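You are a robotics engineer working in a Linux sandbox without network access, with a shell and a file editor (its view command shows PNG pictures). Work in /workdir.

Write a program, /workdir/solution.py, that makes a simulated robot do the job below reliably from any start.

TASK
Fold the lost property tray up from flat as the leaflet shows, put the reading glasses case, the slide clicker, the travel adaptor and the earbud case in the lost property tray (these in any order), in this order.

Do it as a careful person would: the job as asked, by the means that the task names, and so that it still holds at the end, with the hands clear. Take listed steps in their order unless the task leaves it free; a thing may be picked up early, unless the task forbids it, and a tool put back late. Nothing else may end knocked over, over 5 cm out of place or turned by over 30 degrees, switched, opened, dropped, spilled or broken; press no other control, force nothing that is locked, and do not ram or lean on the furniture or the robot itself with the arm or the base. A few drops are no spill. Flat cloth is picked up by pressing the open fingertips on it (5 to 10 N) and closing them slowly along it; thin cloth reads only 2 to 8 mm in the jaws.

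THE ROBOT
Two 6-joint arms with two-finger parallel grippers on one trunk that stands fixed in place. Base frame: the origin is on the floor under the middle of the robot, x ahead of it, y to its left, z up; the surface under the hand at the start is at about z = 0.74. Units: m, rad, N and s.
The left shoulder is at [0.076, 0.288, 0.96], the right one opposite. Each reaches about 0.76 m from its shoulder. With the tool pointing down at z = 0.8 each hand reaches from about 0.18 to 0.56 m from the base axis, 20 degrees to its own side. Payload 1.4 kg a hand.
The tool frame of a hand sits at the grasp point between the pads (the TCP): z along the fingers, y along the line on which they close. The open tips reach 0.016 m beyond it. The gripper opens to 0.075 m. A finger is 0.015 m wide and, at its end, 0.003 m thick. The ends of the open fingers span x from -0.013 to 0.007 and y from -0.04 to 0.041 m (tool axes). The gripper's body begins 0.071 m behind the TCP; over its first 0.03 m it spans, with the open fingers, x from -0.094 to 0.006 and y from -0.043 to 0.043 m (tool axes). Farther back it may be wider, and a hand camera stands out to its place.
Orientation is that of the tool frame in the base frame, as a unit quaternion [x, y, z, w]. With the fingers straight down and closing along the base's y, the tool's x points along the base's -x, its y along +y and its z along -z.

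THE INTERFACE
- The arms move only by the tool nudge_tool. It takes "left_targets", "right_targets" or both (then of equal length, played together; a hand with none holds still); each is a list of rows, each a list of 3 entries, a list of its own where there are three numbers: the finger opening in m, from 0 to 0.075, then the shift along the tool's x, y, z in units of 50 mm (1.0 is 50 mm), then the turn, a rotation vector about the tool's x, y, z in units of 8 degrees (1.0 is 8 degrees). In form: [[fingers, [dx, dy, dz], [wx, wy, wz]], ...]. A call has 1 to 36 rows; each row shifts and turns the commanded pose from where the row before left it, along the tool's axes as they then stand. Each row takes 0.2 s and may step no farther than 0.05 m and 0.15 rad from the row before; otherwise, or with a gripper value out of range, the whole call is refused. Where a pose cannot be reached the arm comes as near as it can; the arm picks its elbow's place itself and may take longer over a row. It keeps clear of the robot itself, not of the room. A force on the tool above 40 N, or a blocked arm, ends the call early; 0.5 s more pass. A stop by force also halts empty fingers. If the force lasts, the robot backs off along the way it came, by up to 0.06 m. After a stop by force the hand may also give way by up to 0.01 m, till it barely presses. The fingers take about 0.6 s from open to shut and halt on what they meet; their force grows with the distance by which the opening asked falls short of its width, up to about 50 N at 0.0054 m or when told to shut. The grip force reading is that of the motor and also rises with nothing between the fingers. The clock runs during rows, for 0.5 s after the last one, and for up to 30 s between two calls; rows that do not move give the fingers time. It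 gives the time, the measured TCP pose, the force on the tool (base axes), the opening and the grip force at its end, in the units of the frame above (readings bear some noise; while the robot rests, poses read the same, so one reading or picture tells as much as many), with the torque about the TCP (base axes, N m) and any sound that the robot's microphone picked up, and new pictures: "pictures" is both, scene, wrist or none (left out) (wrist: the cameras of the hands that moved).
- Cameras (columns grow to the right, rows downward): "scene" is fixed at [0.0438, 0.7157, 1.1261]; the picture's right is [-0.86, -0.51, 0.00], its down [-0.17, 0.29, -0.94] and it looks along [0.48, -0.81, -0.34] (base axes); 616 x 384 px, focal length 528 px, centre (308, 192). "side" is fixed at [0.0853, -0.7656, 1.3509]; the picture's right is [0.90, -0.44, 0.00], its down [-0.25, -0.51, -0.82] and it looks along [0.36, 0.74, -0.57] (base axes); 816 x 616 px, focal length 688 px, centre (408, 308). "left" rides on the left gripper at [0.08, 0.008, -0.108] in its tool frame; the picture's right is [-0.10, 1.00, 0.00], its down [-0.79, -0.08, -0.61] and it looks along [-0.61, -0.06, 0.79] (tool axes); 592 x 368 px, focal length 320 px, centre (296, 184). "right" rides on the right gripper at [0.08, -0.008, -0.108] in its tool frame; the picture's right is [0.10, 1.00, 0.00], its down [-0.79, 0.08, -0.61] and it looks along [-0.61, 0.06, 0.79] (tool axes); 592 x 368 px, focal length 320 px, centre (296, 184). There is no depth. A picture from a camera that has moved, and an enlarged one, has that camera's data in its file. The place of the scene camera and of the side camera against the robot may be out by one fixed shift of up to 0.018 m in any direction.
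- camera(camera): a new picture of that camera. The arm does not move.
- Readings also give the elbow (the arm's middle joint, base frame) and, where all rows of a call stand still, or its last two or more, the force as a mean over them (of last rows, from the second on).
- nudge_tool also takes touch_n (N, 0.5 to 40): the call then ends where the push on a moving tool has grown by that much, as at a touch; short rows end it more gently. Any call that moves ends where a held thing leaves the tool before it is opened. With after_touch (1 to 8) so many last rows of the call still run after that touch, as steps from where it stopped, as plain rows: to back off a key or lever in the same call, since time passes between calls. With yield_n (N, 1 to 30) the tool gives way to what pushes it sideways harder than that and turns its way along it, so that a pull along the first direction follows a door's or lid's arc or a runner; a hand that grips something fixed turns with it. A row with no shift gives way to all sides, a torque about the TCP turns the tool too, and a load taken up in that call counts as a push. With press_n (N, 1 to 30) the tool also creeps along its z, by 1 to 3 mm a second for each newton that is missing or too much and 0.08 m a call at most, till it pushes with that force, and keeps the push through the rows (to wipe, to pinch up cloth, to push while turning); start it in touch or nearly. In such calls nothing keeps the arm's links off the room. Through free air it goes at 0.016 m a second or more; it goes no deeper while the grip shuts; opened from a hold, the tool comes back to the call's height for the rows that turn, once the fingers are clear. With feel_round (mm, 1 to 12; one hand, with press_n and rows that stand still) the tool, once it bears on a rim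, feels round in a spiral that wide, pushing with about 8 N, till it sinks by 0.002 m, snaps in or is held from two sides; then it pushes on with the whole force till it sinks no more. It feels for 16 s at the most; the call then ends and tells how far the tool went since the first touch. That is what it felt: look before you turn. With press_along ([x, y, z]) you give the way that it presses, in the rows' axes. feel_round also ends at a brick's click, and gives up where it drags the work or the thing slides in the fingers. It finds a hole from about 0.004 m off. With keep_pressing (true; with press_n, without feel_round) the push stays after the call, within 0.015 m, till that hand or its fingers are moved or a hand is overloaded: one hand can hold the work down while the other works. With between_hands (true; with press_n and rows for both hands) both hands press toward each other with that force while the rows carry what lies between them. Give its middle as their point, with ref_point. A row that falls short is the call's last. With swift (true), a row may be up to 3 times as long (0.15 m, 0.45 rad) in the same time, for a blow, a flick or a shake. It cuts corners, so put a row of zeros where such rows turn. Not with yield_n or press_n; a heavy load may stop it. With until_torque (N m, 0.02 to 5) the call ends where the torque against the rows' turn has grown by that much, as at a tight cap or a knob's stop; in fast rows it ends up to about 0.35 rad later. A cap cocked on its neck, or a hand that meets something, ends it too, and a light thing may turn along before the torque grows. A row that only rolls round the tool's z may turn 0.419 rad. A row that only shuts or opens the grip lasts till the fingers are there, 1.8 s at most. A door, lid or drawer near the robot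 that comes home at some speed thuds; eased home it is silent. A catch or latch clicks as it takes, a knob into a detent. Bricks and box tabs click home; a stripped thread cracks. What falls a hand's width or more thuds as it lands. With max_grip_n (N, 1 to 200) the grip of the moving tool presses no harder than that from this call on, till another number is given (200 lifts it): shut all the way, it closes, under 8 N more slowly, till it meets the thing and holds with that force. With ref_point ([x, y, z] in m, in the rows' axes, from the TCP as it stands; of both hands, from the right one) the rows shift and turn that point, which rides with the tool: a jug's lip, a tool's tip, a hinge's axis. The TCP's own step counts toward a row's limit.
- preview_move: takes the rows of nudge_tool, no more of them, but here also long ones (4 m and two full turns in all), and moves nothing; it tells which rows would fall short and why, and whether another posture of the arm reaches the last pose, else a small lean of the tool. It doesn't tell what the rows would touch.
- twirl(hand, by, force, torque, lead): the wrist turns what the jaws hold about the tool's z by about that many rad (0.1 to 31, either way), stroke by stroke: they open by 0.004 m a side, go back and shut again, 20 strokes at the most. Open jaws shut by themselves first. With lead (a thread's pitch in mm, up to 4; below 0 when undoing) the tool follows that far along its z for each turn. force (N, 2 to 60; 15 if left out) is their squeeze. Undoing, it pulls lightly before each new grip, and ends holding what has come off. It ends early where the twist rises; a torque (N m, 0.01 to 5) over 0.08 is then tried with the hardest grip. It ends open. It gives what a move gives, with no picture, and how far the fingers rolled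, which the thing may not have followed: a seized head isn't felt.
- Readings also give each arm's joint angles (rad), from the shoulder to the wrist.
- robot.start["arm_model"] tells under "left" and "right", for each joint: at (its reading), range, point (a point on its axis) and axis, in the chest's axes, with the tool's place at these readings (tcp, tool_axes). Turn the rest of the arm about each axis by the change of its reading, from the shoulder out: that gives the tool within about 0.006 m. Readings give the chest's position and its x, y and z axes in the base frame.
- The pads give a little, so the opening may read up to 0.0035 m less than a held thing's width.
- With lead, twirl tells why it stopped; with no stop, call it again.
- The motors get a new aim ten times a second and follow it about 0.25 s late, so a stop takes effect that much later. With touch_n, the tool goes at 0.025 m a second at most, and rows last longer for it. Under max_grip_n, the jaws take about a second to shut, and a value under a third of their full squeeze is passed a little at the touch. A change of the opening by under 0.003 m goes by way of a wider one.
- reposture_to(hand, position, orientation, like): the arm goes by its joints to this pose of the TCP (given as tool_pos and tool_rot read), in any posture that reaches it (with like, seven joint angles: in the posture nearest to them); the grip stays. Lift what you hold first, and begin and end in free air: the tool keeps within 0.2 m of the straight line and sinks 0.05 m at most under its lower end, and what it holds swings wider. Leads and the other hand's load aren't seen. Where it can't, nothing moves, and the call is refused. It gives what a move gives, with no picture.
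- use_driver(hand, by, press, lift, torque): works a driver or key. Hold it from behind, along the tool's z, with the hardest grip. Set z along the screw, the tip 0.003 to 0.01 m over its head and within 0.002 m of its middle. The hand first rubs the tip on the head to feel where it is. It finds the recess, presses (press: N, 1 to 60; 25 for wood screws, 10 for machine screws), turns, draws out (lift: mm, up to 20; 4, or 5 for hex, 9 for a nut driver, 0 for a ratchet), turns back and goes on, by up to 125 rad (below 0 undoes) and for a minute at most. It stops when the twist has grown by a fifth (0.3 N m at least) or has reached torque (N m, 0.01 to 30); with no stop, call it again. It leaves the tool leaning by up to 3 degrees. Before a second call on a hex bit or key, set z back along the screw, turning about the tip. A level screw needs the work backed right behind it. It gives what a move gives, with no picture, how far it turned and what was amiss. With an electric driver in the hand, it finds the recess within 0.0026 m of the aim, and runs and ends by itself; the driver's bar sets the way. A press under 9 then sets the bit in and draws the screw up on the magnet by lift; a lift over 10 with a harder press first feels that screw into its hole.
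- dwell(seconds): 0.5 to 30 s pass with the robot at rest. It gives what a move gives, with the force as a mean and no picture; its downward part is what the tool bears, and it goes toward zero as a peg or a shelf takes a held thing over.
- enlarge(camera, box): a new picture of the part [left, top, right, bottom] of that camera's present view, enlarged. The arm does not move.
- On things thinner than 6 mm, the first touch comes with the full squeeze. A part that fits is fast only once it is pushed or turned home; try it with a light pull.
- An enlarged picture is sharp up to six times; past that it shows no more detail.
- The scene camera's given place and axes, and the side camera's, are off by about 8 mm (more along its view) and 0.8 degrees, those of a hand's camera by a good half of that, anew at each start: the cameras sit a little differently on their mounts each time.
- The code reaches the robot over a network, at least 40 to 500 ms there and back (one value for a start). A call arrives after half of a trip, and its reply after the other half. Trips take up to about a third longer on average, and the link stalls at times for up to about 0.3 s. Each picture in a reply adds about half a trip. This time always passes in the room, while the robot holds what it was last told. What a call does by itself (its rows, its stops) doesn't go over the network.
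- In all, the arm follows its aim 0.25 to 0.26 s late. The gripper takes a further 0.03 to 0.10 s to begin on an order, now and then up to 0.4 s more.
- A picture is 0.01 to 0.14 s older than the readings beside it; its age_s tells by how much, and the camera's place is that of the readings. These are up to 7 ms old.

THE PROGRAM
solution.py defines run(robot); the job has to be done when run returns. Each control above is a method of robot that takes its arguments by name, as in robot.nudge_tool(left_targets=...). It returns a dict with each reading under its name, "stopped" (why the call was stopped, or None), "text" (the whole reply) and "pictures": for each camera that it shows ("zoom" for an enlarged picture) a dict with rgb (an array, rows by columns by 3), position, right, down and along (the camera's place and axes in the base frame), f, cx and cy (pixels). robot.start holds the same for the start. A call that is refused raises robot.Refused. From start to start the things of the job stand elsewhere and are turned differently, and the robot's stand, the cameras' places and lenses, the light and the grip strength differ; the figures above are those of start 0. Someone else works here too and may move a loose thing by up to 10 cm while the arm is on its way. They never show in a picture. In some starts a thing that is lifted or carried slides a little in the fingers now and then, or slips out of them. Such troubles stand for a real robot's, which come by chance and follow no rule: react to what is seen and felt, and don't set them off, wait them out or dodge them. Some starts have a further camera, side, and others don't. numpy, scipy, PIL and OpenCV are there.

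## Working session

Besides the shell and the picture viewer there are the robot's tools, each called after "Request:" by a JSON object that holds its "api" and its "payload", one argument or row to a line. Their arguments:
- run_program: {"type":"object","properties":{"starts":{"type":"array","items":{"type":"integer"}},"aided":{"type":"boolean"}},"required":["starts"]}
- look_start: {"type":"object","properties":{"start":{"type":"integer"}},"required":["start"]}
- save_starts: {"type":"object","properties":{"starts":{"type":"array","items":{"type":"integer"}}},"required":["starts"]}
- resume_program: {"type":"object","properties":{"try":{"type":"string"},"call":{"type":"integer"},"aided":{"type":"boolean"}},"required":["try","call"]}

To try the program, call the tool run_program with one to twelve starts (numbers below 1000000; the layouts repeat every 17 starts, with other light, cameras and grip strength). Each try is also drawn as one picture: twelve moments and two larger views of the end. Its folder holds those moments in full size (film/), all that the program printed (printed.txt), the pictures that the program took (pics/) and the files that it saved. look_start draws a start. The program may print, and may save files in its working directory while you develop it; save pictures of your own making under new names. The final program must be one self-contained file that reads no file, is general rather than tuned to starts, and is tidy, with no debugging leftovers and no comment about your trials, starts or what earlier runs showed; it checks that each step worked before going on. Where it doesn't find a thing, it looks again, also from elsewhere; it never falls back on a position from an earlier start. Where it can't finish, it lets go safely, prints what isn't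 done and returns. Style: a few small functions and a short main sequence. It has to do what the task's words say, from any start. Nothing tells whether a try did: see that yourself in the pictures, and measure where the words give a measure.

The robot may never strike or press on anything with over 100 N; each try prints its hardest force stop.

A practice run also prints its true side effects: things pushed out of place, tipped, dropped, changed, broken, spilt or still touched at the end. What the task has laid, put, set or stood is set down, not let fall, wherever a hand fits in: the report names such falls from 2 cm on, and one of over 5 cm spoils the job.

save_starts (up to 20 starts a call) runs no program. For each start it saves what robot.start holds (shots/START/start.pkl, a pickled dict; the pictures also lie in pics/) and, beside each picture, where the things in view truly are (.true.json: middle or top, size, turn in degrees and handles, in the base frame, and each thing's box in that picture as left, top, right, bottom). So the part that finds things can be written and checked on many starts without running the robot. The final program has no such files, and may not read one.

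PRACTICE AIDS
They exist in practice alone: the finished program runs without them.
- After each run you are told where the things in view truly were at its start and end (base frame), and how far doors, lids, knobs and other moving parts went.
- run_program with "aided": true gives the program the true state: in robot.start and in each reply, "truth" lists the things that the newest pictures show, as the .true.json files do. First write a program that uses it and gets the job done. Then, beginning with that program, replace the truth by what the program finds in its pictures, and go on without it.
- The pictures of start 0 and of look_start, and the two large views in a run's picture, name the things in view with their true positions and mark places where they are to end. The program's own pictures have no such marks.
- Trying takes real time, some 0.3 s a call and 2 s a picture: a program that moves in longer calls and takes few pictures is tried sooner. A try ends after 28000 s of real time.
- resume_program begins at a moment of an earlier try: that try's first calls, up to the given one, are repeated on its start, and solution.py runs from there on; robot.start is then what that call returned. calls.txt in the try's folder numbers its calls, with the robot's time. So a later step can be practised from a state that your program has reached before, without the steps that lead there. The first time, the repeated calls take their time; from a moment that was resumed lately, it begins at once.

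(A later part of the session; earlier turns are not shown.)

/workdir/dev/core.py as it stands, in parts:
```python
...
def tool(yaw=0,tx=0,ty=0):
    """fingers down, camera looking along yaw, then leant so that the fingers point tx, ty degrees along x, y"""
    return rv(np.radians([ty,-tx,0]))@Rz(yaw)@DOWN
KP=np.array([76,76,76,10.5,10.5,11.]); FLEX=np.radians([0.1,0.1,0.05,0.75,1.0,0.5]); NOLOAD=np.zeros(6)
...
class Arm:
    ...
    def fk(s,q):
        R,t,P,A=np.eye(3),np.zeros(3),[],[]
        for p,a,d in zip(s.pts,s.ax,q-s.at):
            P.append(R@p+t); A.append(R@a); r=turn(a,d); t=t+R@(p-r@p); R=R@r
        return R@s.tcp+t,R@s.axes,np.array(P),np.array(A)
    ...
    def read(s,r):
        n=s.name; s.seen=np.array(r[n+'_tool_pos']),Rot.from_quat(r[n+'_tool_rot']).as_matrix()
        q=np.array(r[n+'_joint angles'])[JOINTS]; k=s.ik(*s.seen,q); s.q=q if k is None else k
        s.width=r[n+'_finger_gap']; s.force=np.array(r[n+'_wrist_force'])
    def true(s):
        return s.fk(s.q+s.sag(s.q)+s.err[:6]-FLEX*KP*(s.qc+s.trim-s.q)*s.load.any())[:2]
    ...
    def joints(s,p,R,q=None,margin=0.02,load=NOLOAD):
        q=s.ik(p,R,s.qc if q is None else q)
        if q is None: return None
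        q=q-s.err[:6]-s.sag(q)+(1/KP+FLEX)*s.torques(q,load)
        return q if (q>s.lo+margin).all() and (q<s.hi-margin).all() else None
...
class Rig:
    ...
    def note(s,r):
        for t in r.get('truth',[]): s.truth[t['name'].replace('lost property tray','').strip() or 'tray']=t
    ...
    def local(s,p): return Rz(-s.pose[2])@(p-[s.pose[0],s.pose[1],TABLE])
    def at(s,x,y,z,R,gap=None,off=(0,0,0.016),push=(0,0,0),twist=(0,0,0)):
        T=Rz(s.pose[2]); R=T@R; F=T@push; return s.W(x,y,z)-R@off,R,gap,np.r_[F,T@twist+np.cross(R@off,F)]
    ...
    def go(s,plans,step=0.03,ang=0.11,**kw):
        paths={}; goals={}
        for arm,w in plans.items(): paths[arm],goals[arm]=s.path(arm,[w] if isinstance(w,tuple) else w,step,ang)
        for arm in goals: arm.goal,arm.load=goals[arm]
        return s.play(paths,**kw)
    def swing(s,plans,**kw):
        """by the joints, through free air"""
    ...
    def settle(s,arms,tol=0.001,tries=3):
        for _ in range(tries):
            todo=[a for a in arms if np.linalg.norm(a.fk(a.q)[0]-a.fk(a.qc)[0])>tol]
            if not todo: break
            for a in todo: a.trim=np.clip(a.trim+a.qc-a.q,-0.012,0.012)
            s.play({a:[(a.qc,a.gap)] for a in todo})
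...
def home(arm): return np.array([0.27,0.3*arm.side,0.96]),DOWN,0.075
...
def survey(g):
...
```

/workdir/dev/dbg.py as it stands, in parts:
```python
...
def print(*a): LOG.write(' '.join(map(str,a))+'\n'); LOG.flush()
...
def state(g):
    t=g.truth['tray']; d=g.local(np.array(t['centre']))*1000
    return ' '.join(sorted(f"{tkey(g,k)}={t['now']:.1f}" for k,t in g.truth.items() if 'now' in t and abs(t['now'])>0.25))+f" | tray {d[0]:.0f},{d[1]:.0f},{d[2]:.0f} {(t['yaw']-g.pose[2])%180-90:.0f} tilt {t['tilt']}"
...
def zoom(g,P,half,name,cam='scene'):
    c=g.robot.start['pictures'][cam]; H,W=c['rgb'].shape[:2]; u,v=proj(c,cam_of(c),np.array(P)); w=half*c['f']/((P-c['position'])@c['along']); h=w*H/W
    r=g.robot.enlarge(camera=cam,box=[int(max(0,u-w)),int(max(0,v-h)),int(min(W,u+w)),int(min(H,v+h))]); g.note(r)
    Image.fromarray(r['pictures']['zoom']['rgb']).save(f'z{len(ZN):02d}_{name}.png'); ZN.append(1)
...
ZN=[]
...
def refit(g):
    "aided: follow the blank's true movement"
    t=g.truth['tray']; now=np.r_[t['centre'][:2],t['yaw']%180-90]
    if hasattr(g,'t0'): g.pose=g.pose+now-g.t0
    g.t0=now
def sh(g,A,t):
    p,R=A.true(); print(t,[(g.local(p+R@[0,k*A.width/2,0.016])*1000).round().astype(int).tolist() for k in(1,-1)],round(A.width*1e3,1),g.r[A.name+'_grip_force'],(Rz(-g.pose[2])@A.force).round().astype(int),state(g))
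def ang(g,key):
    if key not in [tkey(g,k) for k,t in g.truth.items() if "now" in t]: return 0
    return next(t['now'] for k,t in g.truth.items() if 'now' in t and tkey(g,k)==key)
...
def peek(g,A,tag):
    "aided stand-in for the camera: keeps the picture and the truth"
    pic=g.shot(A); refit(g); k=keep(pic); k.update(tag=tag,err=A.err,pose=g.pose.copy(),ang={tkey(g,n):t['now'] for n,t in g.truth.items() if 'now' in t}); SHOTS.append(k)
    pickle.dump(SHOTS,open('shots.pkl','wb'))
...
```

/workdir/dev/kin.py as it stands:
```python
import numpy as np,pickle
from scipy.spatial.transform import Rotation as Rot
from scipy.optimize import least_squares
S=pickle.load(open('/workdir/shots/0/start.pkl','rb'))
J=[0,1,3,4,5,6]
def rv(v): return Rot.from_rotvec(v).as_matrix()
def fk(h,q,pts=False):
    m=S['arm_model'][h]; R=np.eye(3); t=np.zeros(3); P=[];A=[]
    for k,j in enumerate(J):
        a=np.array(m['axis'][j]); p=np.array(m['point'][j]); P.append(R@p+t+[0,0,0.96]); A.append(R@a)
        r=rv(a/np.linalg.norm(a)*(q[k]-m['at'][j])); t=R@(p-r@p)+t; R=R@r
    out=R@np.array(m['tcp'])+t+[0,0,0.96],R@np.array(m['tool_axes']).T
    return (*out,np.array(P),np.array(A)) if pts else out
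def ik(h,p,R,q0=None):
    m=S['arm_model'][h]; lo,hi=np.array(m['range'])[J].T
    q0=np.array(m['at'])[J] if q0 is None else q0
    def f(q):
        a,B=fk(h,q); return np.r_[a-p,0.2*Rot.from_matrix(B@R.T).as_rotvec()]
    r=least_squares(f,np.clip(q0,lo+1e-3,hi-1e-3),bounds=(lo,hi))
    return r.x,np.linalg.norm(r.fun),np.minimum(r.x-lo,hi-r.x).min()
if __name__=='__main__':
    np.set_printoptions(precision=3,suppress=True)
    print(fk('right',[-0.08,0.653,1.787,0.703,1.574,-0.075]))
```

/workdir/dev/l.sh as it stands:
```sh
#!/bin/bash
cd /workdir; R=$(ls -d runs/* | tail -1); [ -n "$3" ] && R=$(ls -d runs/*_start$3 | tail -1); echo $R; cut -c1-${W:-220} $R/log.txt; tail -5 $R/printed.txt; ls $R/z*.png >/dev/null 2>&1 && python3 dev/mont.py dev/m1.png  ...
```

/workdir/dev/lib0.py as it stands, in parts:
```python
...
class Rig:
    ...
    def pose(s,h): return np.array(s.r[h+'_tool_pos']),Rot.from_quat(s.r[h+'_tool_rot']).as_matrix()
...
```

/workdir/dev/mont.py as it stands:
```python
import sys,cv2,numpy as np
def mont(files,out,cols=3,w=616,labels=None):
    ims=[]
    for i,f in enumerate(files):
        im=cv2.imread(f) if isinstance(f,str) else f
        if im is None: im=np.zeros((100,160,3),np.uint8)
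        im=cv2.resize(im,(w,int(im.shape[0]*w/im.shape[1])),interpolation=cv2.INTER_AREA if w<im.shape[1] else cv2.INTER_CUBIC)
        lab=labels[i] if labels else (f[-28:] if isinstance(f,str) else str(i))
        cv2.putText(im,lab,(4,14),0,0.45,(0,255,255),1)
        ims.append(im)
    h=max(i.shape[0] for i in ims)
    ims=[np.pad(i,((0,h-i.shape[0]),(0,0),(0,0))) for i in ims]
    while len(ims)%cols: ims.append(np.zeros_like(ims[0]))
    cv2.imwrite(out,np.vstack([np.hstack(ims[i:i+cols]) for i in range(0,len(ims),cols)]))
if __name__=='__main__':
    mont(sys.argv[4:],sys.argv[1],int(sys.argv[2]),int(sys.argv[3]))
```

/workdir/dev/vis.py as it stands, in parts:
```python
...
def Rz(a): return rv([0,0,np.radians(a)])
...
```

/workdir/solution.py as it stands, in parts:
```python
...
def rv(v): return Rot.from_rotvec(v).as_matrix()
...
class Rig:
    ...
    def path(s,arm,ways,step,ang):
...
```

View /workdir/dev/m1.png

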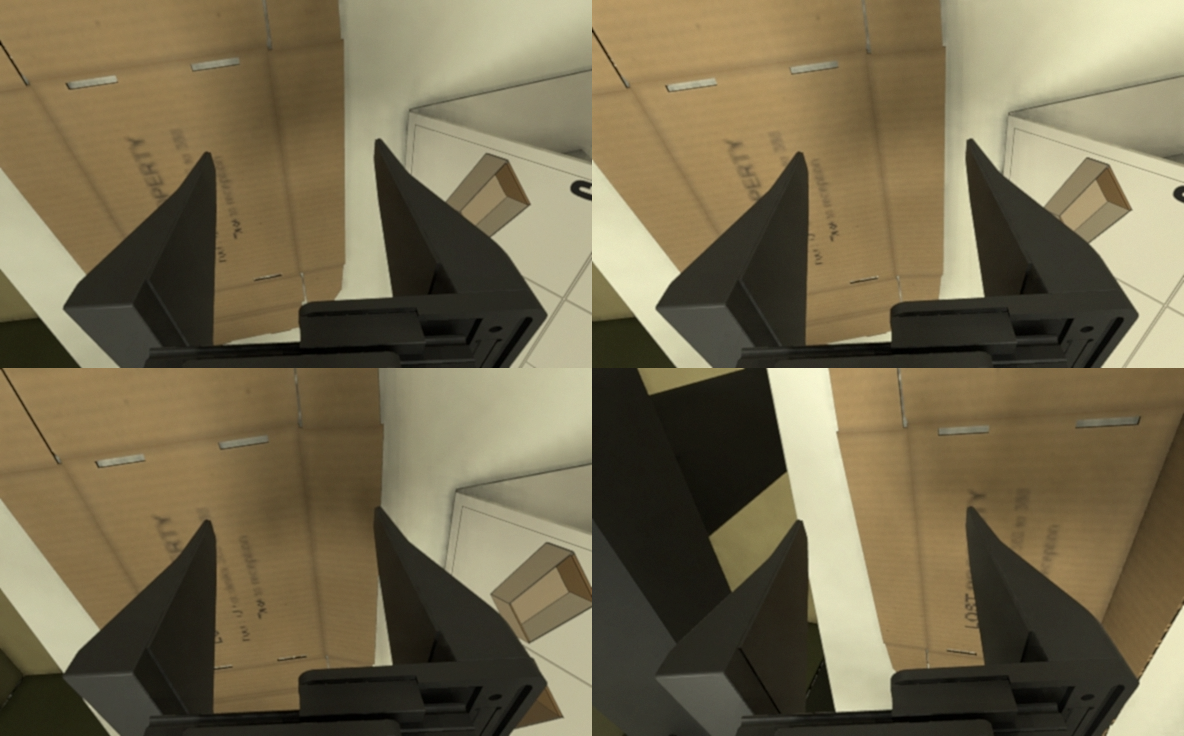

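```bash
cd /workdir; cat >> dev/dbg.py <<'E'
class Count:
    def __init__(s,robot): s.robot=robot; s.n=0; s.start=robot.start; s.Refused=robot.Refused
    def __getattr__(s,k):
        def f(**kw): s.n+=1; return getattr(s.robot,k)(**kw)
        return f
def ckpt(g,name):
    d={k:v for k,v in g.__dict__.items() if k in('pose','t0','ang','truth')}; st=g.robot.start
    pickle.dump((d,[a.__dict__ for a in g.arms],{k:v for k,v in st.items()}),open(name+'.pkl','wb')); print('CKPT',name,g.robot.n)
def resume(robot,path):
    d,arms,st=pickle.load(open(path,'rb')); robot=Count(robot); now=robot.start; robot.start=st; g=Rig(robot); g.__dict__.update(d)
    for a,k in zip(g.arms,arms): a.__dict__.update(k); a.read(now)
    return g
E
cat > dev/fold.py <<'E'
sin=lambda a:np.sin(np.radians(a)); cos=lambda a:np.cos(np.radians(a))
UP=np.array([0,0,1.])
def rise(g,A,dz,**kw): g.go({A:(A.goal[0]+[0,0,dz],A.goal[1],None)},**kw)
def tip(g,A,off):
    p,R=A.true(); return g.local(p+R@np.array(off))
class Edge:
    def __init__(s,g,A,hinge,out,key):
        s.g,s.A,s.hinge,s.out,s.key=g,A,np.array([*hinge,0]),np.array([*out,0.]),key
        s.yaw=-90*A.side if out[0] else 0; s.inner=-np.sign(tool(s.yaw)[:,1]@s.out)
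    def __call__(s,d,z,roll,gap,w=None,down=0,M=0,inw=0):
        return s.g.at(*(s.hinge-d*s.out+z*UP),tool(s.yaw,*roll*s.out[:2]),gap,(0,s.inner*(gap if w is None else w)/2,0.016),-inw*s.out-down*UP,M*np.cross(s.out,UP))
    def depth(s): return (s.hinge-tip(s.g,s.A,(0,s.inner*s.A.width/2,0.016)))@s.out
    def brief(s): return brief(s.g,s.A,s.key)
def first(P,D=0.014,N=24):
    g,A=P.g,P.A
    g.go({A:[P(D,0.05,-2.4,0.075),P(D,0.011,-2.4,0.075)]},hold=1,max_grip_n=200); g.settle([A])
    g.go({A:P(D,0.003,-2.4,0.075,down=20,M=-0.8)}); L=[f'd{P.depth()*1e3:.0f}']
    g.go({A:P(D-0.0047,0.003,-2.4,0.0655,down=21,M=-0.7)},hold=1); d=P.depth()-0.0655; L.append(P.brief())
    rows=[(0.0655,-2.4,-0.35),(0.0622,-1.5,0),(0.0622,4,0.12),(0.059,10,0.2),(0.059,16,0.25),(0.0558,22,0.3),(0.0558,28,0.3),(0.0526,33,.3),(0.0526,38,.3)]
    W=[P(d+w,0.003,r,w,None,N,M,2) for w,r,M in rows]
    g.go({A:W[:5]},ang=0.13); L.append(P.brief())
    held=g.r[A.name+'_grip_force']>2
    if held: g.go({A:W[5:]},ang=0.13); L.append(P.brief())
    g.go({A:[P(d+0.053,0.003,14,0.053,None,N-10),P(d+0.058,0.003,2,0.07,down=5),P(d+0.058,0.06,0,0.075)]},ang=0.13)
    return L
def cycle(P,rest,top,S=15,N=24,inw=3):
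    g,A=P.g,P.A; d=min(0.067-0.053*cos(rest),0.03)
    def width(rho):
        h=0.053*sin(rest)+d*sin(max(rho,0)); return d*cos(rho)+(np.sqrt(0.053**2-h*h) if h<0.043 and rest<40 else 0.003)
    g.go({A:[P(d,0.06,-1,0.075),P(d,0.011,-1,0.075)]},hold=1,max_grip_n=S); g.settle([A]); L=[]
    g.go({A:P(d,0.003,-1,0.075,down=N-4)}); g.go({A:P(d,0.003,-1,0.0,width(0),N,0,2)},hold=5)
    L.append(P.brief())
    for rs in((3,8,15),(22,30),(37,42)):
        g.go({A:[P(d,0.003,r,0,width(r),N,min(0.3,0.1+0.012*r),inw) for r in rs]},ang=0.06); L.append(P.brief())
        if A.width<0.02: break
    w=A.width
    if 0.001<w<0.02:
        while top>30 and A.joints(*P(0,0.003,top,0)[:2],load=P(0,0.003,top,0,0,14,0.7)[3]) is None: top-=2
        g.go({A:P(0.003,0.003,rs[-1],0,0.002,16,0.6)},hold=2,max_grip_n=200); L.append(P.brief())
        g.go({A:P(0.003,0.004,top,0,0.002,14,0.7)},hold=1); L.append(f'top {top} '+P.brief())
        g.go({A:[P(0.002,0.003,10,0,0.002,8,0.2),P(0.002,0.003,-8,0,0.002,4)]}); g.go({A:P(0.02,0.01,-5,0.05)},hold=2); rise(g,A,0.06)
    else: g.go({A:[P(d,0.003,max(rs[-1]-15,0),0.075,w,N-8),P(d,0.003,10,0.075,down=10),P(d,0.003,0,0.075,down=4),P(d,0.06,0,0.075)]},ang=0.13)
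    return L
def glance(P,tag):
    g,A=P.g,P.A
    for w in(P(0.13,0.12,15,0.075),P(0.04,0.11,10,0.075)): g.swing({A:w},hold=2,pictures='both'); peek(g,A,tag)
def wall(g,A,a):
    P=Edge(g,A,(a*0.0765,0.095*A.side),(a,0),'F' if a>0 else 'N')
    for i in range(7):
        glance(P,'wall'); rest=ang(g,P.key)
        if rest>64: print(P.key,rest); return True
        print(P.key,rest,*(first(P) if rest<5 else cycle(P,rest,62 if a>0 else 54)))
def prebend(g,A):
    b=A.side; k='L' if b>0 else 'R'; P=Edge(g,A,(0,b*0.18),(0,b),'i'+k)
    for i in range(4):
        glance(P,'pre'); rest=ang(g,'i'+k)+ang(g,'t'+k)
        if rest>5: print(P.key,state(g)); break
        print(P.key,rest,*first(P))
    g.swing({A:home(A)})
def hold(g,B,x,y,n=18,f=(0,0)):
    H=lambda z,n=0,f=(0,0):g.at(x,y,z,tool(0,5,-12*B.side),0.004,push=(*f,-n))
    g.swing({B:H(0.1)}); g.go({B:[H(0.012),H(0.003,n,f)]},step=0.02); return H
def ear(g,A,a,top=150):
    b=A.side; key='e'+('F' if a>0 else 'N')+('L' if b>0 else 'R'); w=max(ang(g,key[1]),50); l=0.055
    def P(phi,gap,z=0.03,out=0):
        yaw=b*(90-phi) if a<0 else -b*(90-phi)
        return g.at(a*(0.0765+out-l*sin(phi)),b*(0.12+l*cos(phi)),z,tool(np.clip(yaw*b,-100,78)*b),gap)
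    out=0.038*cos(w)/sin(w)
    g.swing({A:P(0,0.05,0.12,out)},hold=1,pictures='both'); peek(g,A,'ear')
    g.go({A:P(0,0.05,0.03,out)},hold=1); g.go({A:P(8,0,0.03,out/2)},hold=4); L=[brief(g,A,key)]
    for ps in((25,45,65,85),(105,120,135,top)): g.go({A:[P(p,0) for p in ps]},ang=0.13); L.append(brief(g,A,key))
    g.go({A:[P(p,0) for p in(130,110,88)]},ang=0.13); g.go({A:P(88,0.03,0.03,out/2)},hold=1); g.go({A:P(88,0.03,0.11)},pictures='both'); peek(g,A,'ear2')
    print(key,' '.join(L),'->',ang(g,key))
def follow(g,A,ways,tol=0.0025,tries=3,cap=6,log=None):
    """through the waypoints, pushing more or less till the hand is at each"""
    bias=np.zeros(6)
    for p,R,gap,load in ways:
        for k in range(tries):
            g.go({A:(p,R,gap,load+bias)},step=0.015); miss=p-A.true()[0]
            t,_,P,X=A.fk(A.q); J=np.cross(X,t-P).T
            bias[:3]=np.clip(bias[:3]+0.7*np.linalg.solve(J/KP@J.T,miss),-cap,cap)
            if np.linalg.norm(miss)<tol: break
        if log: log(k,bias)
def end(g,A):
    b=A.side; ks=[k+('L' if b>0 else 'R') for k in'oti']
    off=lambda gap:(0,-b*(gap/2+0.0015),0.016)
    def P(u,z,lean,gap,inw=0,down=0): return g.at(0,b*(0.1233+u/1e3),z/1e3,tool(0,0,-b*lean),gap/1e3,off(gap/1e3),(0,-b*inw,-down))
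    def S(k='',bias=np.zeros(6)):
        q=tip(g,A,off(A.width))*1e3; f=Rz(-g.pose[2])@bias[:3]
        print(f' {k} ({b*q[1]-123.3:.0f},{q[2]:.0f}) g{A.width*1e3:.0f} b({-b*f[1]:.1f},{-f[2]:.1f})',[round(ang(g,k)) for k in ks],[round(ang(g,k)) for k in('F','N','eF'+ks[0][1],'eN'+ks[0][1])])
    g.swing({A:P(70,120,0,75)},hold=1,pictures='both'); peek(g,A,'end')
    g.go({A:[P(124,60,15,4),P(124,12,15,4)]})
    follow(g,A,[P(*w) for w in((120,4,15,4),(102,4,15,4,1),(92,24,15,4,1.5,-1),(70,55,20,4,2.3,-1),(38,76,30,20,3.3,0),(8,81,40,48,3.6,2),(-18,76,42,48,3.5,4),(-34,72,42,48,5,5),
        (-36,57,25,41,4.7,6),(-33,38,8,36,6,6),(-26,24,0,28,2,4.5))],log=S)
    zoom(g,g.W(0,0.12*b,0.04),0.15,'rolled','side' if b<0 else 'scene')
    g.go({A:P(-11,20,0,0,0,3)[:2]+(0,P(-11,20,0,0,0,3)[3])},hold=5,max_grip_n=20); S('pinch')
    g.go({A:P(-5,16,0,0,0,14)},hold=2); S('press')
    g.go({A:P(-25,22,0,40)},hold=2,max_grip_n=200); S('open'); g.go({A:P(-25,120,0,40)},hold=1,pictures='both'); peek(g,A,'locked'); print(state(g))
    zoom(g,g.W(0,0.12*b,0.04),0.15,'done','side' if b<0 else 'scene')
def ears(g):
    L,R=g.arms
    for A,B in((L,R),(R,L)):
        H=hold(g,B,0,B.side*(0.11 if A is L else 0.16))
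        for a in(-1,1):
            try: ear(g,A,a)
            except Unreachable as e: print(e)
        g.go({B:H(0.1)}); g.swing({a:home(a) for a in g.arms})
def ends(g):
    L,R=g.arms
    for A,B in((L,R),(R,L)):
        H=hold(g,B,0,0.06*B.side,18,(0,2*A.side))
        try: end(g,A)
        except Unreachable as e: print(e)
        g.go({B:H(0.1)}); g.swing({a:home(a) for a in g.arms})
E
cat > dev/e20.py <<'E'
def run(robot):
    g=Rig(Count(robot)); survey(g); L,R=g.arms; refit(g); A=L if g.pose[1]+0.003*g.pose[2]>0 else R; ckpt(g,'cal')
    for H in g.arms: prebend(g,H)
    for a in(1,-1):
        if not wall(g,A,a): return
    g.swing({A:home(A)}); ckpt(g,'walls'); ears(g); print(state(g)); ckpt(g,'ears'); zoom(g,g.W(0,0,0.04),0.25,'ears','side')
    ends(g)
E
cat > dev/b.sh <<'E'
#!/bin/bash
cd /workdir; cat dev/vis.py dev/core.py dev/dbg.py dev/fold.py dev/$1.py > solution.py; shift
for s in "$@"; do python3 dev/dry.py $s 2>&1 | tail -8 | cut -c1-200; done
E
dev/b.sh e20 4; tail -3 /tmp/dry/log.txt | cut -c1-200
```

```text
dry done
F 0.0 d52 0°/66mm/0N/(-1,-0,-1) 0°/59mm/0N/(-1,-0,-1)
F 0.0 d52 0°/66mm/0N/(-1,-0,-1) 0°/59mm/0N/(-1,-0,-1)
F 0.0 d52 0°/66mm/0N/(-1,-0,-1) 0°/59mm/0N/(-1,-0,-1)
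```

Request:
{"api": "run_program", "payload": {
  "starts": [4],
  "aided": true
}}

```text
start 4: the program ran to its end; ended at 212 s after 129 calls; force stops 0; side effects: none; picture: runs/028_start4/film.png
truly, at the start (base frame, m): lost property tray middle [0.401, -0.001, 0.741], turned 97.0 degrees; reading glasses case middle [0.439, 0.33, 0.756], turned -54.0 degrees; lost property tray inside top [0.397, -0.002, 0.743], turned 97.0 degrees; slide clicker middle [0.426, -0.485, 0.75], turned 120.0 degrees; travel adaptor middle [0.309, -0.352, 0.759], turned -102.0 degrees; earbud case middle [0.292, 0.314, 0.752], turned 23.0 degrees; lost property tray right back ear middle [0.282, 0.14, 0.741], turned to 0.0 degrees (shut 90.0, open 0.0); lost property tray right outer wall middle [0.384, 0.148, 0.741], turned to 0.0 degrees (shut 90.0, open 0.0); lost property tray right wall top middle [0.38, 0.177, 0.741], turned to 0.0 degrees (shut 90.0, open 0.0); lost property tray right inner wall middle [0.377, 0.207, 0.741], turned to 0.0 degrees (shut 90.0, open 0.0); lost property tray back wall middle [0.299, -0.013, 0.741], turned to 0.0 degrees (shut 90.0, open 0.0); lost property tray right front ear middle [0.485, 0.164, 0.741], turned to 0.0 degrees (shut 90.0, open 0.0); lost property tray left back ear middle [0.318, -0.166, 0.741], turned to 0.0 degrees (shut 90.0, open 0.0); lost property tray front wall middle [0.504, 0.011, 0.741], turned to 0.0 degrees (shut 90.0, open 0.0); lost property tray left wall top middle [0.422, -0.18, 0.741], turned to 0.0 degrees (shut 90.0, open 0.0); lost property tray left outer wall middle [0.419, -0.15, 0.741], turned to 0.0 degrees (shut 90.0, open 0.0)
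truly, at the end (base frame, m): lost property tray middle [0.421, 0.007, 0.741], turned 93.0 degrees; reading glasses case middle [0.439, 0.33, 0.756], turned -54.0 degrees; lost property tray inside top [0.417, 0.007, 0.743], turned 93.0 degrees; slide clicker middle [0.426, -0.485, 0.75], turned 120.0 degrees; travel adaptor middle [0.309, -0.352, 0.759], turned -102.0 degrees; earbud case middle [0.292, 0.314, 0.752], turned 23.0 degrees; lost property tray right front ear middle [0.514, 0.167, 0.742], turned to 0.1 degrees (shut 90.0, open 0.0); lost property tray front wall middle [0.524, 0.013, 0.742], turned to 0.2 degrees (shut 90.0, open 0.0); lost property tray right outer wall middle [0.412, 0.157, 0.742], turned to 0.1 degrees (shut 90.0, open 0.0); lost property tray right wall top middle [0.411, 0.187, 0.742], turned to 0.5 degrees (shut 90.0, open 0.0); lost property tray right inner wall middle [0.409, 0.216, 0.746], turned to 8.7 degrees (shut 90.0, open 0.0); lost property tray right back ear middle [0.31, 0.156, 0.742], turned to 0.1 degrees (shut 90.0, open 0.0); lost property tray back wall middle [0.318, 0.001, 0.742], turned to 0.0 degrees (shut 90.0, open 0.0); lost property tray left back ear middle [0.328, -0.153, 0.742], turned to 0.2 degrees (shut 90.0, open 0.0); lost property tray left front ear middle [0.531, -0.141, 0.742], turned to 0.2 degrees (shut 90.0, open 0.0); lost property tray left inner wall middle [0.433, -0.201, 0.747], turned to 11.2 degrees (shut 90.0, open 0.0)
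truly, parts that move: lost property tray right back ear turns from 90 (shut) to 0 (open) degrees: 0 at the start, 0 to 0.1 on the way, 0.1 at the end; lost property tray right outer wall turns from 90 (shut) to 0 (open) degrees: 0 at the start, -0.2 to 0.1 on the way, 0.1 at the end; lost property tray right wall top turns from 90 (shut) to 0 (open) degrees: 0 at the start, 0 to 14.3 on the way, 0.5 at the end; lost property tray right inner wall turns from 90 (shut) to 0 (open) degrees: 0 at the start, 0 to 27.2 on the way, 8.7 at the end; lost property tray back wall turns from 90 (shut) to 0 (open) degrees: 0 at the start, 0 to 0 on the way, 0 at the end; lost property tray right front ear turns from 90 (shut) to 0 (open) degrees: 0 at the start, 0 to 0.1 on the way, 0.1 at the end; lost property tray left back ear turns from 90 (shut) to 0 (open) degrees: 0 at the start, 0 to 0.2 on the way, 0.2 at the end; lost property tray front wall turns from 90 (shut) to 0 (open) degrees: 0 at the start, 0 to 0.2 on the way, 0.2 at the end
```

```bash
cd /workdir; W=190 dev/l.sh 3 500
```

```text
runs/028_start4
coarse [0.41 0.   6.  ]
CAL [ 0.3932 -0.0024  6.8439] 1313 1627 0.18 [2, 2] [(array([ 0.4, -0.6, -0.5,  2. ,  1.1,  1.4]), array([-0.3,  0.4, -2. ])), (array([ 1.2, -0.9, -0.2,  1.2,  2.5, -1.5]), array([-1.7, -2.7
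CKPT cal 13
iL 0.0 d13 0°/66mm/4N/(-2,1,22) 10°/60mm/10N/(-4,7,26) 27°/54mm/4N/(-5,5,27)
iL iL=8.7 tL=0.6 | tray 8,0,2 0 tilt 0
iR 0.0 d14 0°/67mm/4N/(1,-0,21) 10°/62mm/13N/(-2,-3,25) -1°/51mm/0N/(-2,-2,25)
iR 0.7000000000000001 d12 -1°/66mm/4N/(2,1,24) 10°/61mm/14N/(-2,-4,26) -0°/51mm/0N/(-1,-2,25)
STOP stopped in row 4 (right hand): the held thing left the tool; the commanded pose is now the measured one []
iR 0.09999999999999998 d12 -0°/66mm/3N/(0,1,23) 10°/61mm/13N/(-2,-4,27) 11°/52mm/0N/(1,0,1)
iR iL=8.7 iR=11.1 tL=0.6 | tray 8,0,2 0 tilt 0
F 0.1 d13 0°/65mm/0N/(-3,1,23) 0°/58mm/0N/(6,-3,27)
F 0.1 d10 0°/66mm/4N/(4,-4,22) 0°/58mm/0N/(5,-2,27)
F 0.1 d10 0°/66mm/5N/(2,-3,22) 0°/59mm/0N/(3,-1,24)
F 0.1 d11 0°/66mm/4N/(-0,-0,23) 0°/58mm/0N/(5,-3,25)
F 0.2 d11 0°/66mm/4N/(-2,0,21) 0°/58mm/0N/(5,-3,26)
F 0.2 d11 0°/66mm/5N/(4,-2,21) 0°/59mm/0N/(5,-2,27)
F 0.2 d12 0°/66mm/5N/(-1,0,21) 0°/59mm/0N/(4,-3,27)
```

```bash
cd /workdir; head -16 runs/028_start4/calls.txt | cut -c1-100 | tail -5; cat > dev/e21.py <<'E'
def run(robot):
    g=resume(robot,'/workdir/runs/028_start4/cal.pkl'); A=g.left
    for a in(1,-1):
        P=Edge(g,A,(a*0.0765,0.095*A.side),(a,0),'F' if a>0 else 'N'); D=0.014; N=24; glance(P,'wall')
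        def S(t):
            r=g.robot.enlarge(camera=A.name,box=[186,110,426,200]); g.note(r); Image.fromarray(r['pictures']['zoom']['rgb']).save(f'z{len(ZN):02d}_{t}.png'); ZN.append(1); sh(g,A,t)
        g.go({A:[P(D,0.05,-2.4,0.075),P(D,0.011,-2.4,0.075)]},hold=1,max_grip_n=200); g.settle([A]); sh(g,A,'hover')
        g.go({A:P(D,0.003,-2.4,0.075,down=20,M=-0.8)}); S('land')
        g.go({A:P(D-0.0047,0.003,-2.4,0.0655,down=21,M=-0.7)},hold=1); d=P.depth()-0.0655; S('close')
        rows=[(0.0655,-2.4,-0.35),(0.0622,-1.5,0),(0.0622,4,0.12),(0.059,10,0.2),(0.059,16,0.25),(0.0558,22,0.3),(0.0558,28,0.3),(0.0526,33,.3),(0.0526,38,.3)]
        W=[P(d+w,0.003,r,w,None,N,M,2) for w,r,M in rows]
        g.go({A:W[0]}); S('r0'); g.go({A:W[1]}); S('r1'); g.go({A:W[2]}); sh(g,A,'r2');  g.go({A:W[3:5]},ang=0.13); sh(g,A,'r4')
        g.go({A:[P(d+0.053,0.003,14,0.053,None,N-10),P(d+0.058,0.003,2,0.07,down=5),P(d+0.058,0.06,0,0.075)]},ang=0.13)
E
dev/b.sh e21
```

```text
12 27.8 s nudge_tool
13 30.1 s nudge_tool
14 33.9 s nudge_tool
15 35.7 s nudge_tool
16 37.6 s nudge_tool
```

Request:
{"api": "resume_program", "payload": {
  "try": "028_start4",
  "call": 13,
  "aided": true
}}

```text
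start 4: the program ran to its end; ended at 66 s after 32 calls; force stops 0; side effects: none; picture: runs/029_start4/film.png
truly, at the start (base frame, m): lost property tray middle [0.401, -0.001, 0.741], turned 97.0 degrees; reading glasses case middle [0.439, 0.33, 0.756], turned -54.0 degrees; lost property tray inside top [0.397, -0.002, 0.743], turned 97.0 degrees; slide clicker middle [0.426, -0.485, 0.75], turned 120.0 degrees; travel adaptor middle [0.309, -0.352, 0.759], turned -102.0 degrees; earbud case middle [0.292, 0.314, 0.752], turned 23.0 degrees; lost property tray right back ear middle [0.282, 0.14, 0.741], turned to 0.0 degrees (shut 90.0, open 0.0); lost property tray right outer wall middle [0.384, 0.148, 0.741], turned to 0.0 degrees (shut 90.0, open 0.0); lost property tray right wall top middle [0.38, 0.177, 0.741], turned to 0.0 degrees (shut 90.0, open 0.0); lost property tray right inner wall middle [0.377, 0.207, 0.741], turned to 0.0 degrees (shut 90.0, open 0.0); lost property tray back wall middle [0.299, -0.013, 0.741], turned to 0.0 degrees (shut 90.0, open 0.0); lost property tray right front ear middle [0.485, 0.164, 0.741], turned to 0.0 degrees (shut 90.0, open 0.0); lost property tray left back ear middle [0.318, -0.166, 0.741], turned to 0.0 degrees (shut 90.0, open 0.0); lost property tray front wall middle [0.504, 0.011, 0.741], turned to 0.0 degrees (shut 90.0, open 0.0); lost property tray left wall top middle [0.422, -0.18, 0.741], turned to 0.0 degrees (shut 90.0, open 0.0); lost property tray left outer wall middle [0.419, -0.15, 0.741], turned to 0.0 degrees (shut 90.0, open 0.0)
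truly, at the end (base frame, m): lost property tray middle [0.405, -0.001, 0.741], turned 96.0 degrees; reading glasses case middle [0.439, 0.33, 0.756], turned -54.0 degrees; lost property tray inside top [0.401, -0.001, 0.743], turned 96.0 degrees; slide clicker middle [0.426, -0.485, 0.75], turned 120.0 degrees; travel adaptor middle [0.309, -0.352, 0.759], turned -102.0 degrees; earbud case middle [0.292, 0.314, 0.752], turned 23.0 degrees; lost property tray right back ear middle [0.287, 0.142, 0.742], turned to 0.1 degrees (shut 90.0, open 0.0); lost property tray back wall middle [0.302, -0.012, 0.742], turned to 0.7 degrees (shut 90.0, open 0.0); lost property tray right outer wall middle [0.389, 0.148, 0.742], turned to 0.3 degrees (shut 90.0, open 0.0); lost property tray right wall top middle [0.386, 0.178, 0.742], turned to -0.0 degrees (shut 90.0, open 0.0); lost property tray right inner wall middle [0.383, 0.207, 0.742], turned to -0.0 degrees (shut 90.0, open 0.0); lost property tray right front ear middle [0.49, 0.163, 0.742], turned to 0.2 degrees (shut 90.0, open 0.0); lost property tray front wall middle [0.507, 0.01, 0.742], turned to 0.1 degrees (shut 90.0, open 0.0); lost property tray left back ear middle [0.32, -0.165, 0.742], turned to 0.1 degrees (shut 90.0, open 0.0); lost property tray left outer wall middle [0.421, -0.15, 0.742], turned to 0.1 degrees (shut 90.0, open 0.0); lost property tray left inner wall middle [0.427, -0.209, 0.742], turned to -0.0 degrees (shut 90.0, open 0.0)
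truly, parts that move: lost property tray right back ear turns from 90 (shut) to 0 (open) degrees: 0 at the start, 0 to 0.1 on the way, 0.1 at the end; lost property tray right outer wall turns from 90 (shut) to 0 (open) degrees: 0 at the start, 0 to 0.4 on the way, 0.3 at the end; lost property tray right wall top turns from 90 (shut) to 0 (open) degrees: 0 at the start, 0 to 0 on the way, -0 at the end; lost property tray right inner wall turns from 90 (shut) to 0 (open) degrees: 0 at the start, 0 to 0 on the way, -0 at the end; lost property tray back wall turns from 90 (shut) to 0 (open) degrees: 0 at the start, 0 to 7.3 on the way, 0.7 at the end; lost property tray right front ear turns from 90 (shut) to 0 (open) degrees: 0 at the start, 0 to 0.2 on the way, 0.2 at the end; lost property tray left back ear turns from 90 (shut) to 0 (open) degrees: 0 at the start, 0 to 0.1 on the way, 0.1 at the end; lost property tray front wall turns from 90 (shut) to 0 (open) degrees: 0 at the start, 0 to 0.1 on the way, 0.1 at the end
```

```bash
cd /workdir; W=150 dev/l.sh 2 600
```

```text
runs/029_start4
hover [[137, 96, 6], [62, 96, 10]] 74.8 0.1 [ 2 -2 -1]  | tray 8,0,1 0 tilt 0
land [[136, 95, 2], [61, 95, 6]] 74.6 0.0 [-4  2 22]  | tray 8,0,1 0 tilt 0
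close [[136, 95, 3], [70, 95, 4]] 65.2 0.0 [ 0  0 22]  | tray 8,0,1 0 tilt 0
r0 [[136, 94, 3], [71, 94, 5]] 65.3 0.1 [-3  2 25]  | tray 8,0,1 0 tilt 0
r1 [[135, 95, 3], [72, 95, 4]] 62.8 3.5 [-2  1 26]  | tray 10,0,2 -1 tilt 0
r2 [[131, 93, 6], [69, 93, 4]] 61.8 0.1 [ 3 -1 26]  | tray 10,0,2 -1 tilt 0
r4 [[127, 92, 21], [71, 92, 6]] 58.7 0.1 [ 5 -3 27]  | tray 10,0,2 -1 tilt 0
hover [[-63, 94, 11], [-137, 94, 8]] 74.8 0.0 [ 2 -2  0]  | tray 8,1,1 0 tilt 0
land [[-63, 97, 8], [-137, 96, 4]] 74.6 0.0 [-6  4 25]  | tray 8,1,1 0 tilt 0
close [[-67, 96, 8], [-133, 96, 4]] 66.9 7.7 [-2 -1 25] N=0.3 | tray 8,1,1 0 tilt 0
r0 [[-66, 97, 8], [-133, 96, 5]] 66.9 8.1 [-4  0 28] N=0.3 | tray 8,1,1 0 tilt 0
r1 [[-67, 96, 8], [-132, 96, 5]] 65.7 23.4 [-4  0 29] N=1.0 | tray 8,1,1 0 tilt 0
r2 [[-67, 97, 8], [-132, 97, 10]] 65.5 22.2 [-8  2 27] N=7.3 | tray 8,1,1 0 tilt 0
r4 [[-75, 98, 7], [-131, 98, 23]] 58.5 0.1 [-3  0 28] N=0.7 oL=0.4 | tray 11,-1,2 0 tilt 0
```

View /workdir/dev/m1.png

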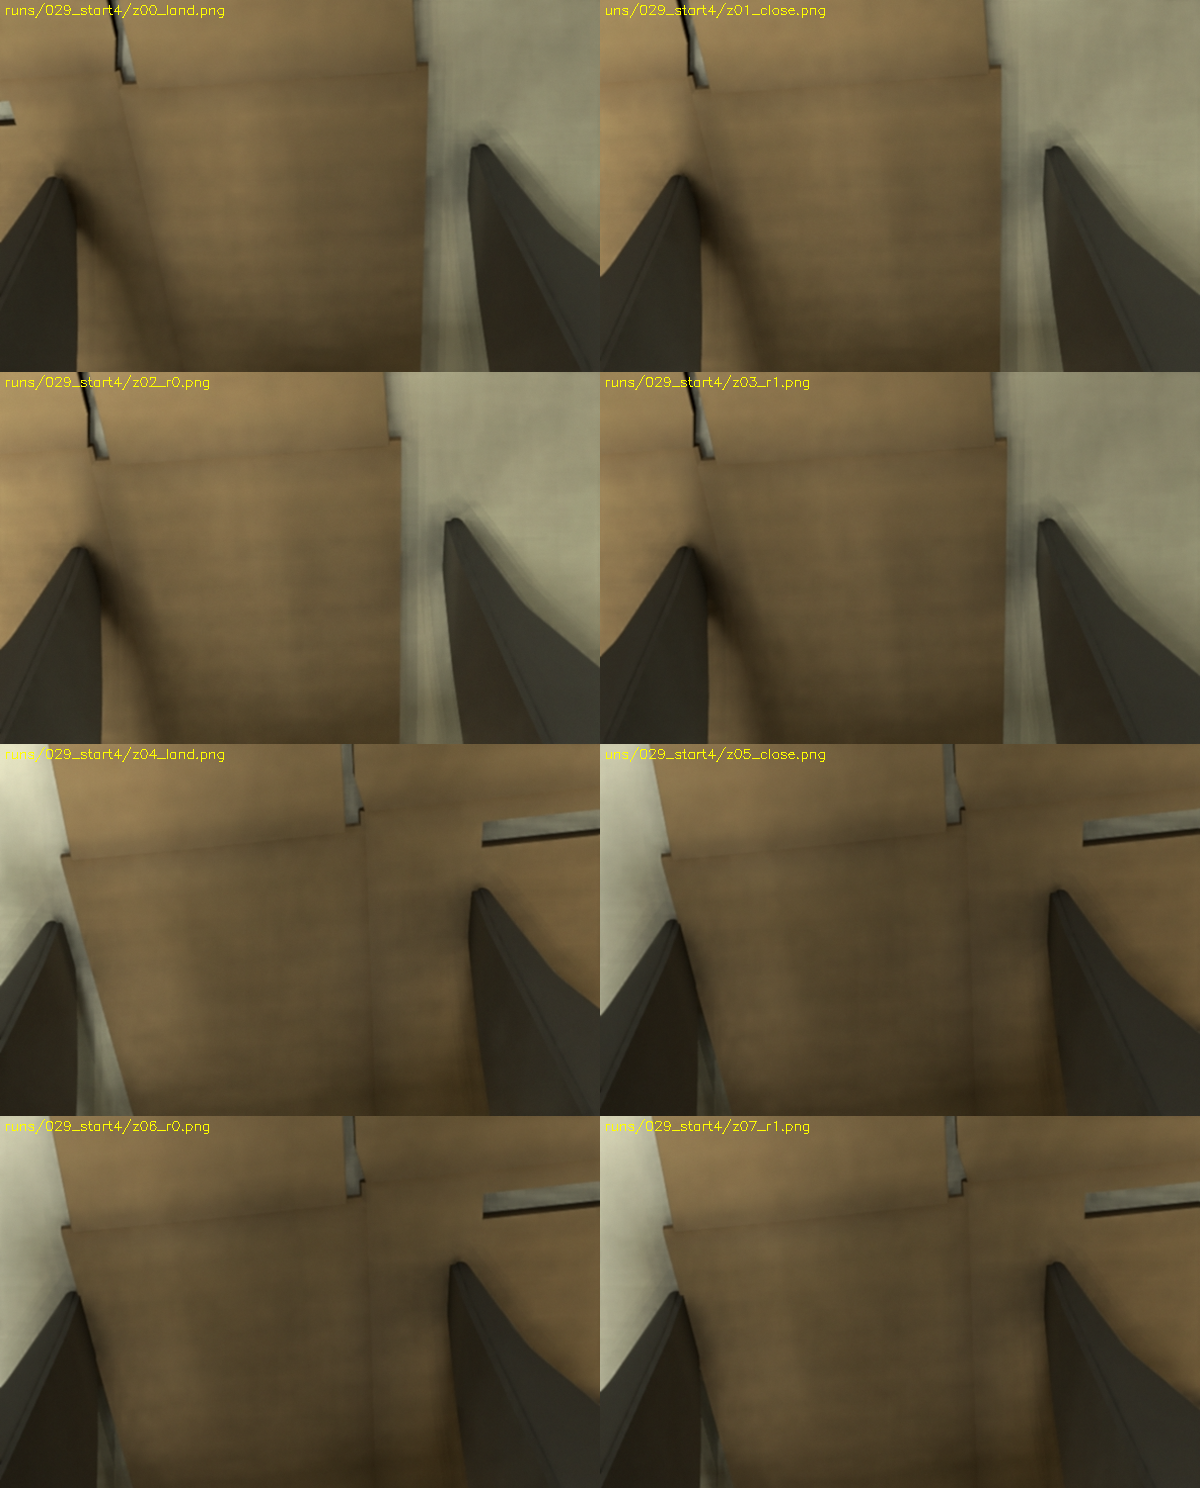

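```bash
cd /workdir; cat > dev/e22.py <<'E'
def anchor(P):
    p,R=P.A.true(); P.base=p+R@[0,P.inner*P.A.width/2,0.016],R; P.w=P.A.width
def lean(P,roll,gap,down,at=0,inw=0,w=None,tilt=0,shift=0):
    """from the anchored pose: rolled about the inner tip, pressing at a point that far outside it"""
    out=Rz(P.g.pose[2])@P.out; axis=np.cross(out,UP); I,R0=P.base; R=rv(axis*np.radians(roll))@R0@rv([0,np.radians(tilt),0])
    x=0.006*np.sign(tilt); off=np.array([x,P.inner*(P.w if w is None else w)/2,0.016]); F=-inw*out-down*UP
    return I+R0[:,0]*x+shift*out-R@off,R,gap,np.r_[F,np.cross(R@off+at*out,F)]
def first(P,S,tilt,top,D=0.014,N=26):
    g,A=P.g,P.A
    g.go({A:[P(D,0.05,-2.4,0.075),P(D,0.011,-2.4,0.075)]},hold=1,max_grip_n=S); g.settle([A])
    g.go({A:P(D,0.003,-2.4,0.075,down=14,M=-0.5)}); anchor(P)
    g.go({A:lean(P,0,0.075,N-2,0.035)}); anchor(P)
    g.go({A:lean(P,0,0.075,N,0.024)}); g.go({A:lean(P,0,0.046,N,0.022,w=0.068,shift=0.003)},hold=5); anchor(P); L=[P.brief()]
    if A.width>0.052:
        t=0
        for rs in((0,3,6),(6,),(10,),(14,18,22),(26,30,34,38)):
            if rs==(6,):
                t=tilt
                if not t: continue
            if rs[-1]>top: break
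            ok=g.go({A:[lean(P,r,0.046,N,-0.003-0.0003*r,2,tilt=t) for r in rs]},ang=0.08); L.append(f"{ang(g,P.key):.0f}/{g.r[A.name+'_grip_force']:.0f}")
            if not ok or A.width<0.05: break
        anchor(P); r=rs[-1] if rs[-1]<=top else top
        g.go({A:lean(P,-r*0.6,0.046,N-8,tilt=-t)},ang=0.13); anchor(P)
    g.go({A:lean(P,0,0.075,6,w=0.07,shift=-0.004)},hold=1); g.go({A:P(D,0.06,0,0.075)})
    return L
def run(robot):
    g=resume(robot,'/workdir/runs/028_start4/cal.pkl'); L,R=g.arms
    for A,hinge,out,key in((L,(0,0.18),(0,1),'iL'),(R,(0,-0.18),(0,-1),'iR'),(L,(0.0765,0.095),(1,0),'F'),(L,(-0.0765,0.095),(-1,0),'N')):
        P=Edge(g,A,hinge,out,key); w=len(key)==1; tl=25*(key in('iL','N'))
        for S,tilt,top in ((9,0,10),(12,0,10),(12,25,10),(12,tl,38),(12,25-tl,38),(10,25,38),(14,0,38)) if w else ((6,0,22),(9,25,22),(7,tl,38),(7,25-tl,38),(9,0,38)):
            glance(P,'wall'); rest=ang(g,key)
            if rest>5: print(key,rest); break
            print(key,rest,S,tilt,*first(P,S,tilt,top))
        g.swing({A:home(A)})
E
dev/b.sh e22; python3 - <<'E'
import sys; sys.path.insert(0,'/workdir/dev')
import os; os.chdir('/tmp/dry'); G={}; exec(open('/workdir/solution.py').read(),G); import numpy as np
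R=G['tool'](-90)@G['rv']([0,np.radians(25),0]); print(R[:,2],R[:,0])
E
```

```text
[-0.      0.4226 -0.9063] [-0.      0.9063  0.4226]
```

```bash
cd /workdir; sed -i 's/rv(\[0,np.radians(tilt),0\])/rv([0,-np.radians(tilt),0])/; s/x=0.006\*np.sign(tilt)/x=0.006*(tilt!=0)/' dev/e22.py; dev/b.sh e22
```

```text
(no output)
```

Request:
{"api": "resume_program", "payload": {
  "try": "028_start4",
  "call": 13,
  "aided": true
}}

```text
start 4: the program crashed; ended at 313 s after 199 calls; force stops 3, the hardest at 45 N; side effects: none; picture: runs/030_start4/film.png
truly, at the start (base frame, m): lost property tray middle [0.401, -0.001, 0.741], turned 97.0 degrees; reading glasses case middle [0.439, 0.33, 0.756], turned -54.0 degrees; lost property tray inside top [0.397, -0.002, 0.743], turned 97.0 degrees; slide clicker middle [0.426, -0.485, 0.75], turned 120.0 degrees; travel adaptor middle [0.309, -0.352, 0.759], turned -102.0 degrees; earbud case middle [0.292, 0.314, 0.752], turned 23.0 degrees; lost property tray right back ear middle [0.282, 0.14, 0.741], turned to 0.0 degrees (shut 90.0, open 0.0); lost property tray right outer wall middle [0.384, 0.148, 0.741], turned to 0.0 degrees (shut 90.0, open 0.0); lost property tray right wall top middle [0.38, 0.177, 0.741], turned to 0.0 degrees (shut 90.0, open 0.0); lost property tray right inner wall middle [0.377, 0.207, 0.741], turned to 0.0 degrees (shut 90.0, open 0.0); lost property tray back wall middle [0.299, -0.013, 0.741], turned to 0.0 degrees (shut 90.0, open 0.0); lost property tray right front ear middle [0.485, 0.164, 0.741], turned to 0.0 degrees (shut 90.0, open 0.0); lost property tray left back ear middle [0.318, -0.166, 0.741], turned to 0.0 degrees (shut 90.0, open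 0.0); lost property tray front wall middle [0.504, 0.011, 0.741], turned to 0.0 degrees (shut 90.0, open 0.0); lost property tray left wall top middle [0.422, -0.18, 0.741], turned to 0.0 degrees (shut 90.0, open 0.0); lost property tray left outer wall middle [0.419, -0.15, 0.741], turned to 0.0 degrees (shut 90.0, open 0.0)
truly, at the end (base frame, m): lost property tray middle [0.419, 0.021, 0.741], turned 94.0 degrees; reading glasses case middle [0.445, 0.334, 0.756], turned -54.0 degrees; lost property tray inside top [0.415, 0.021, 0.743], turned 94.0 degrees; slide clicker middle [0.426, -0.485, 0.75], turned 120.0 degrees; travel adaptor middle [0.309, -0.352, 0.759], turned -102.0 degrees; earbud case middle [0.292, 0.314, 0.752], turned 23.0 degrees; lost property tray right inner wall middle [0.404, 0.229, 0.748], turned to 8.3 degrees (shut 90.0, open 0.0); lost property tray right back ear middle [0.306, 0.168, 0.742], turned to 0.0 degrees (shut 90.0, open 0.0); lost property tray right wall top middle [0.406, 0.201, 0.742], turned to 4.1 degrees (shut 90.0, open 0.0); lost property tray right outer wall middle [0.408, 0.171, 0.742], turned to 0.2 degrees (shut 90.0, open 0.0); lost property tray left back ear middle [0.328, -0.14, 0.742], turned to 0.1 degrees (shut 90.0, open 0.0); lost property tray left inner wall middle [0.433, -0.187, 0.742], turned to -0.7 degrees (shut 90.0, open 0.0); lost property tray left wall top middle [0.431, -0.158, 0.742], turned to 0.5 degrees (shut 90.0, open 0.0); lost property tray left outer wall middle [0.429, -0.128, 0.742], turned to 0.3 degrees (shut 90.0, open 0.0); lost property tray right front ear middle [0.508, 0.182, 0.749], turned to 0.3 degrees (shut 90.0, open 0.0); lost property tray back wall middle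 [0.316, 0.014, 0.742], turned to 0.1 degrees (shut 90.0, open 0.0)
truly, parts that move: lost property tray right back ear turns from 90 (shut) to 0 (open) degrees: 0 at the start, 0 to 0 on the way, 0 at the end; lost property tray right outer wall turns from 90 (shut) to 0 (open) degrees: 0 at the start, -0.2 to 0.4 on the way, 0.2 at the end; lost property tray right wall top turns from 90 (shut) to 0 (open) degrees: 0 at the start, -0.2 to 17.3 on the way, 4.1 at the end; lost property tray right inner wall turns from 90 (shut) to 0 (open) degrees: 0 at the start, -1 to 25.3 on the way, 8.3 at the end; lost property tray back wall turns from 90 (shut) to 0 (open) degrees: 0 at the start, 0 to 0.1 on the way, 0.1 at the end; lost property tray right front ear turns from 90 (shut) to 0 (open) degrees: 0 at the start, 0 to 0.3 on the way, 0.3 at the end; lost property tray left back ear turns from 90 (shut) to 0 (open) degrees: 0 at the start, 0 to 0.2 on the way, 0.1 at the end; lost property tray front wall turns from 90 (shut) to 0 (open) degrees: 0 at the start, 0 to 41.2 on the way, 17.9 at the end
Traceback (most recent call last):
  File "solution.py", line 506, in run
    glance(P,'wall'); rest=ang(g,key)
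    ~~~~~~^^^^^^^^^^
  File "solution.py", line 406, in glance
    for w in(P(0.13,0.12,15,0.075),P(0.04,0.11,10,0.075)): g.swing({A:w},hold=2,pictures='both'); peek(g,A,tag)
                                                           ~~~~~~~^^^^^^^^^^^^^^^^^^^^^^^^^^^^^^
  File "solution.py", line 213, in swing
    if q is None: raise Unreachable(f'{arm.name} hand cannot reach {np.round(p,3)}')
                  ^^^^^^^^^^^^^^^^^^^^^^^^^^^^^^^^^^^^^^^^^^^^^^^^^^^^^^^^^^^^^^^^^^
<run_path>.Unreachable: left hand cannot reach [0.426 0.116 0.885]
```

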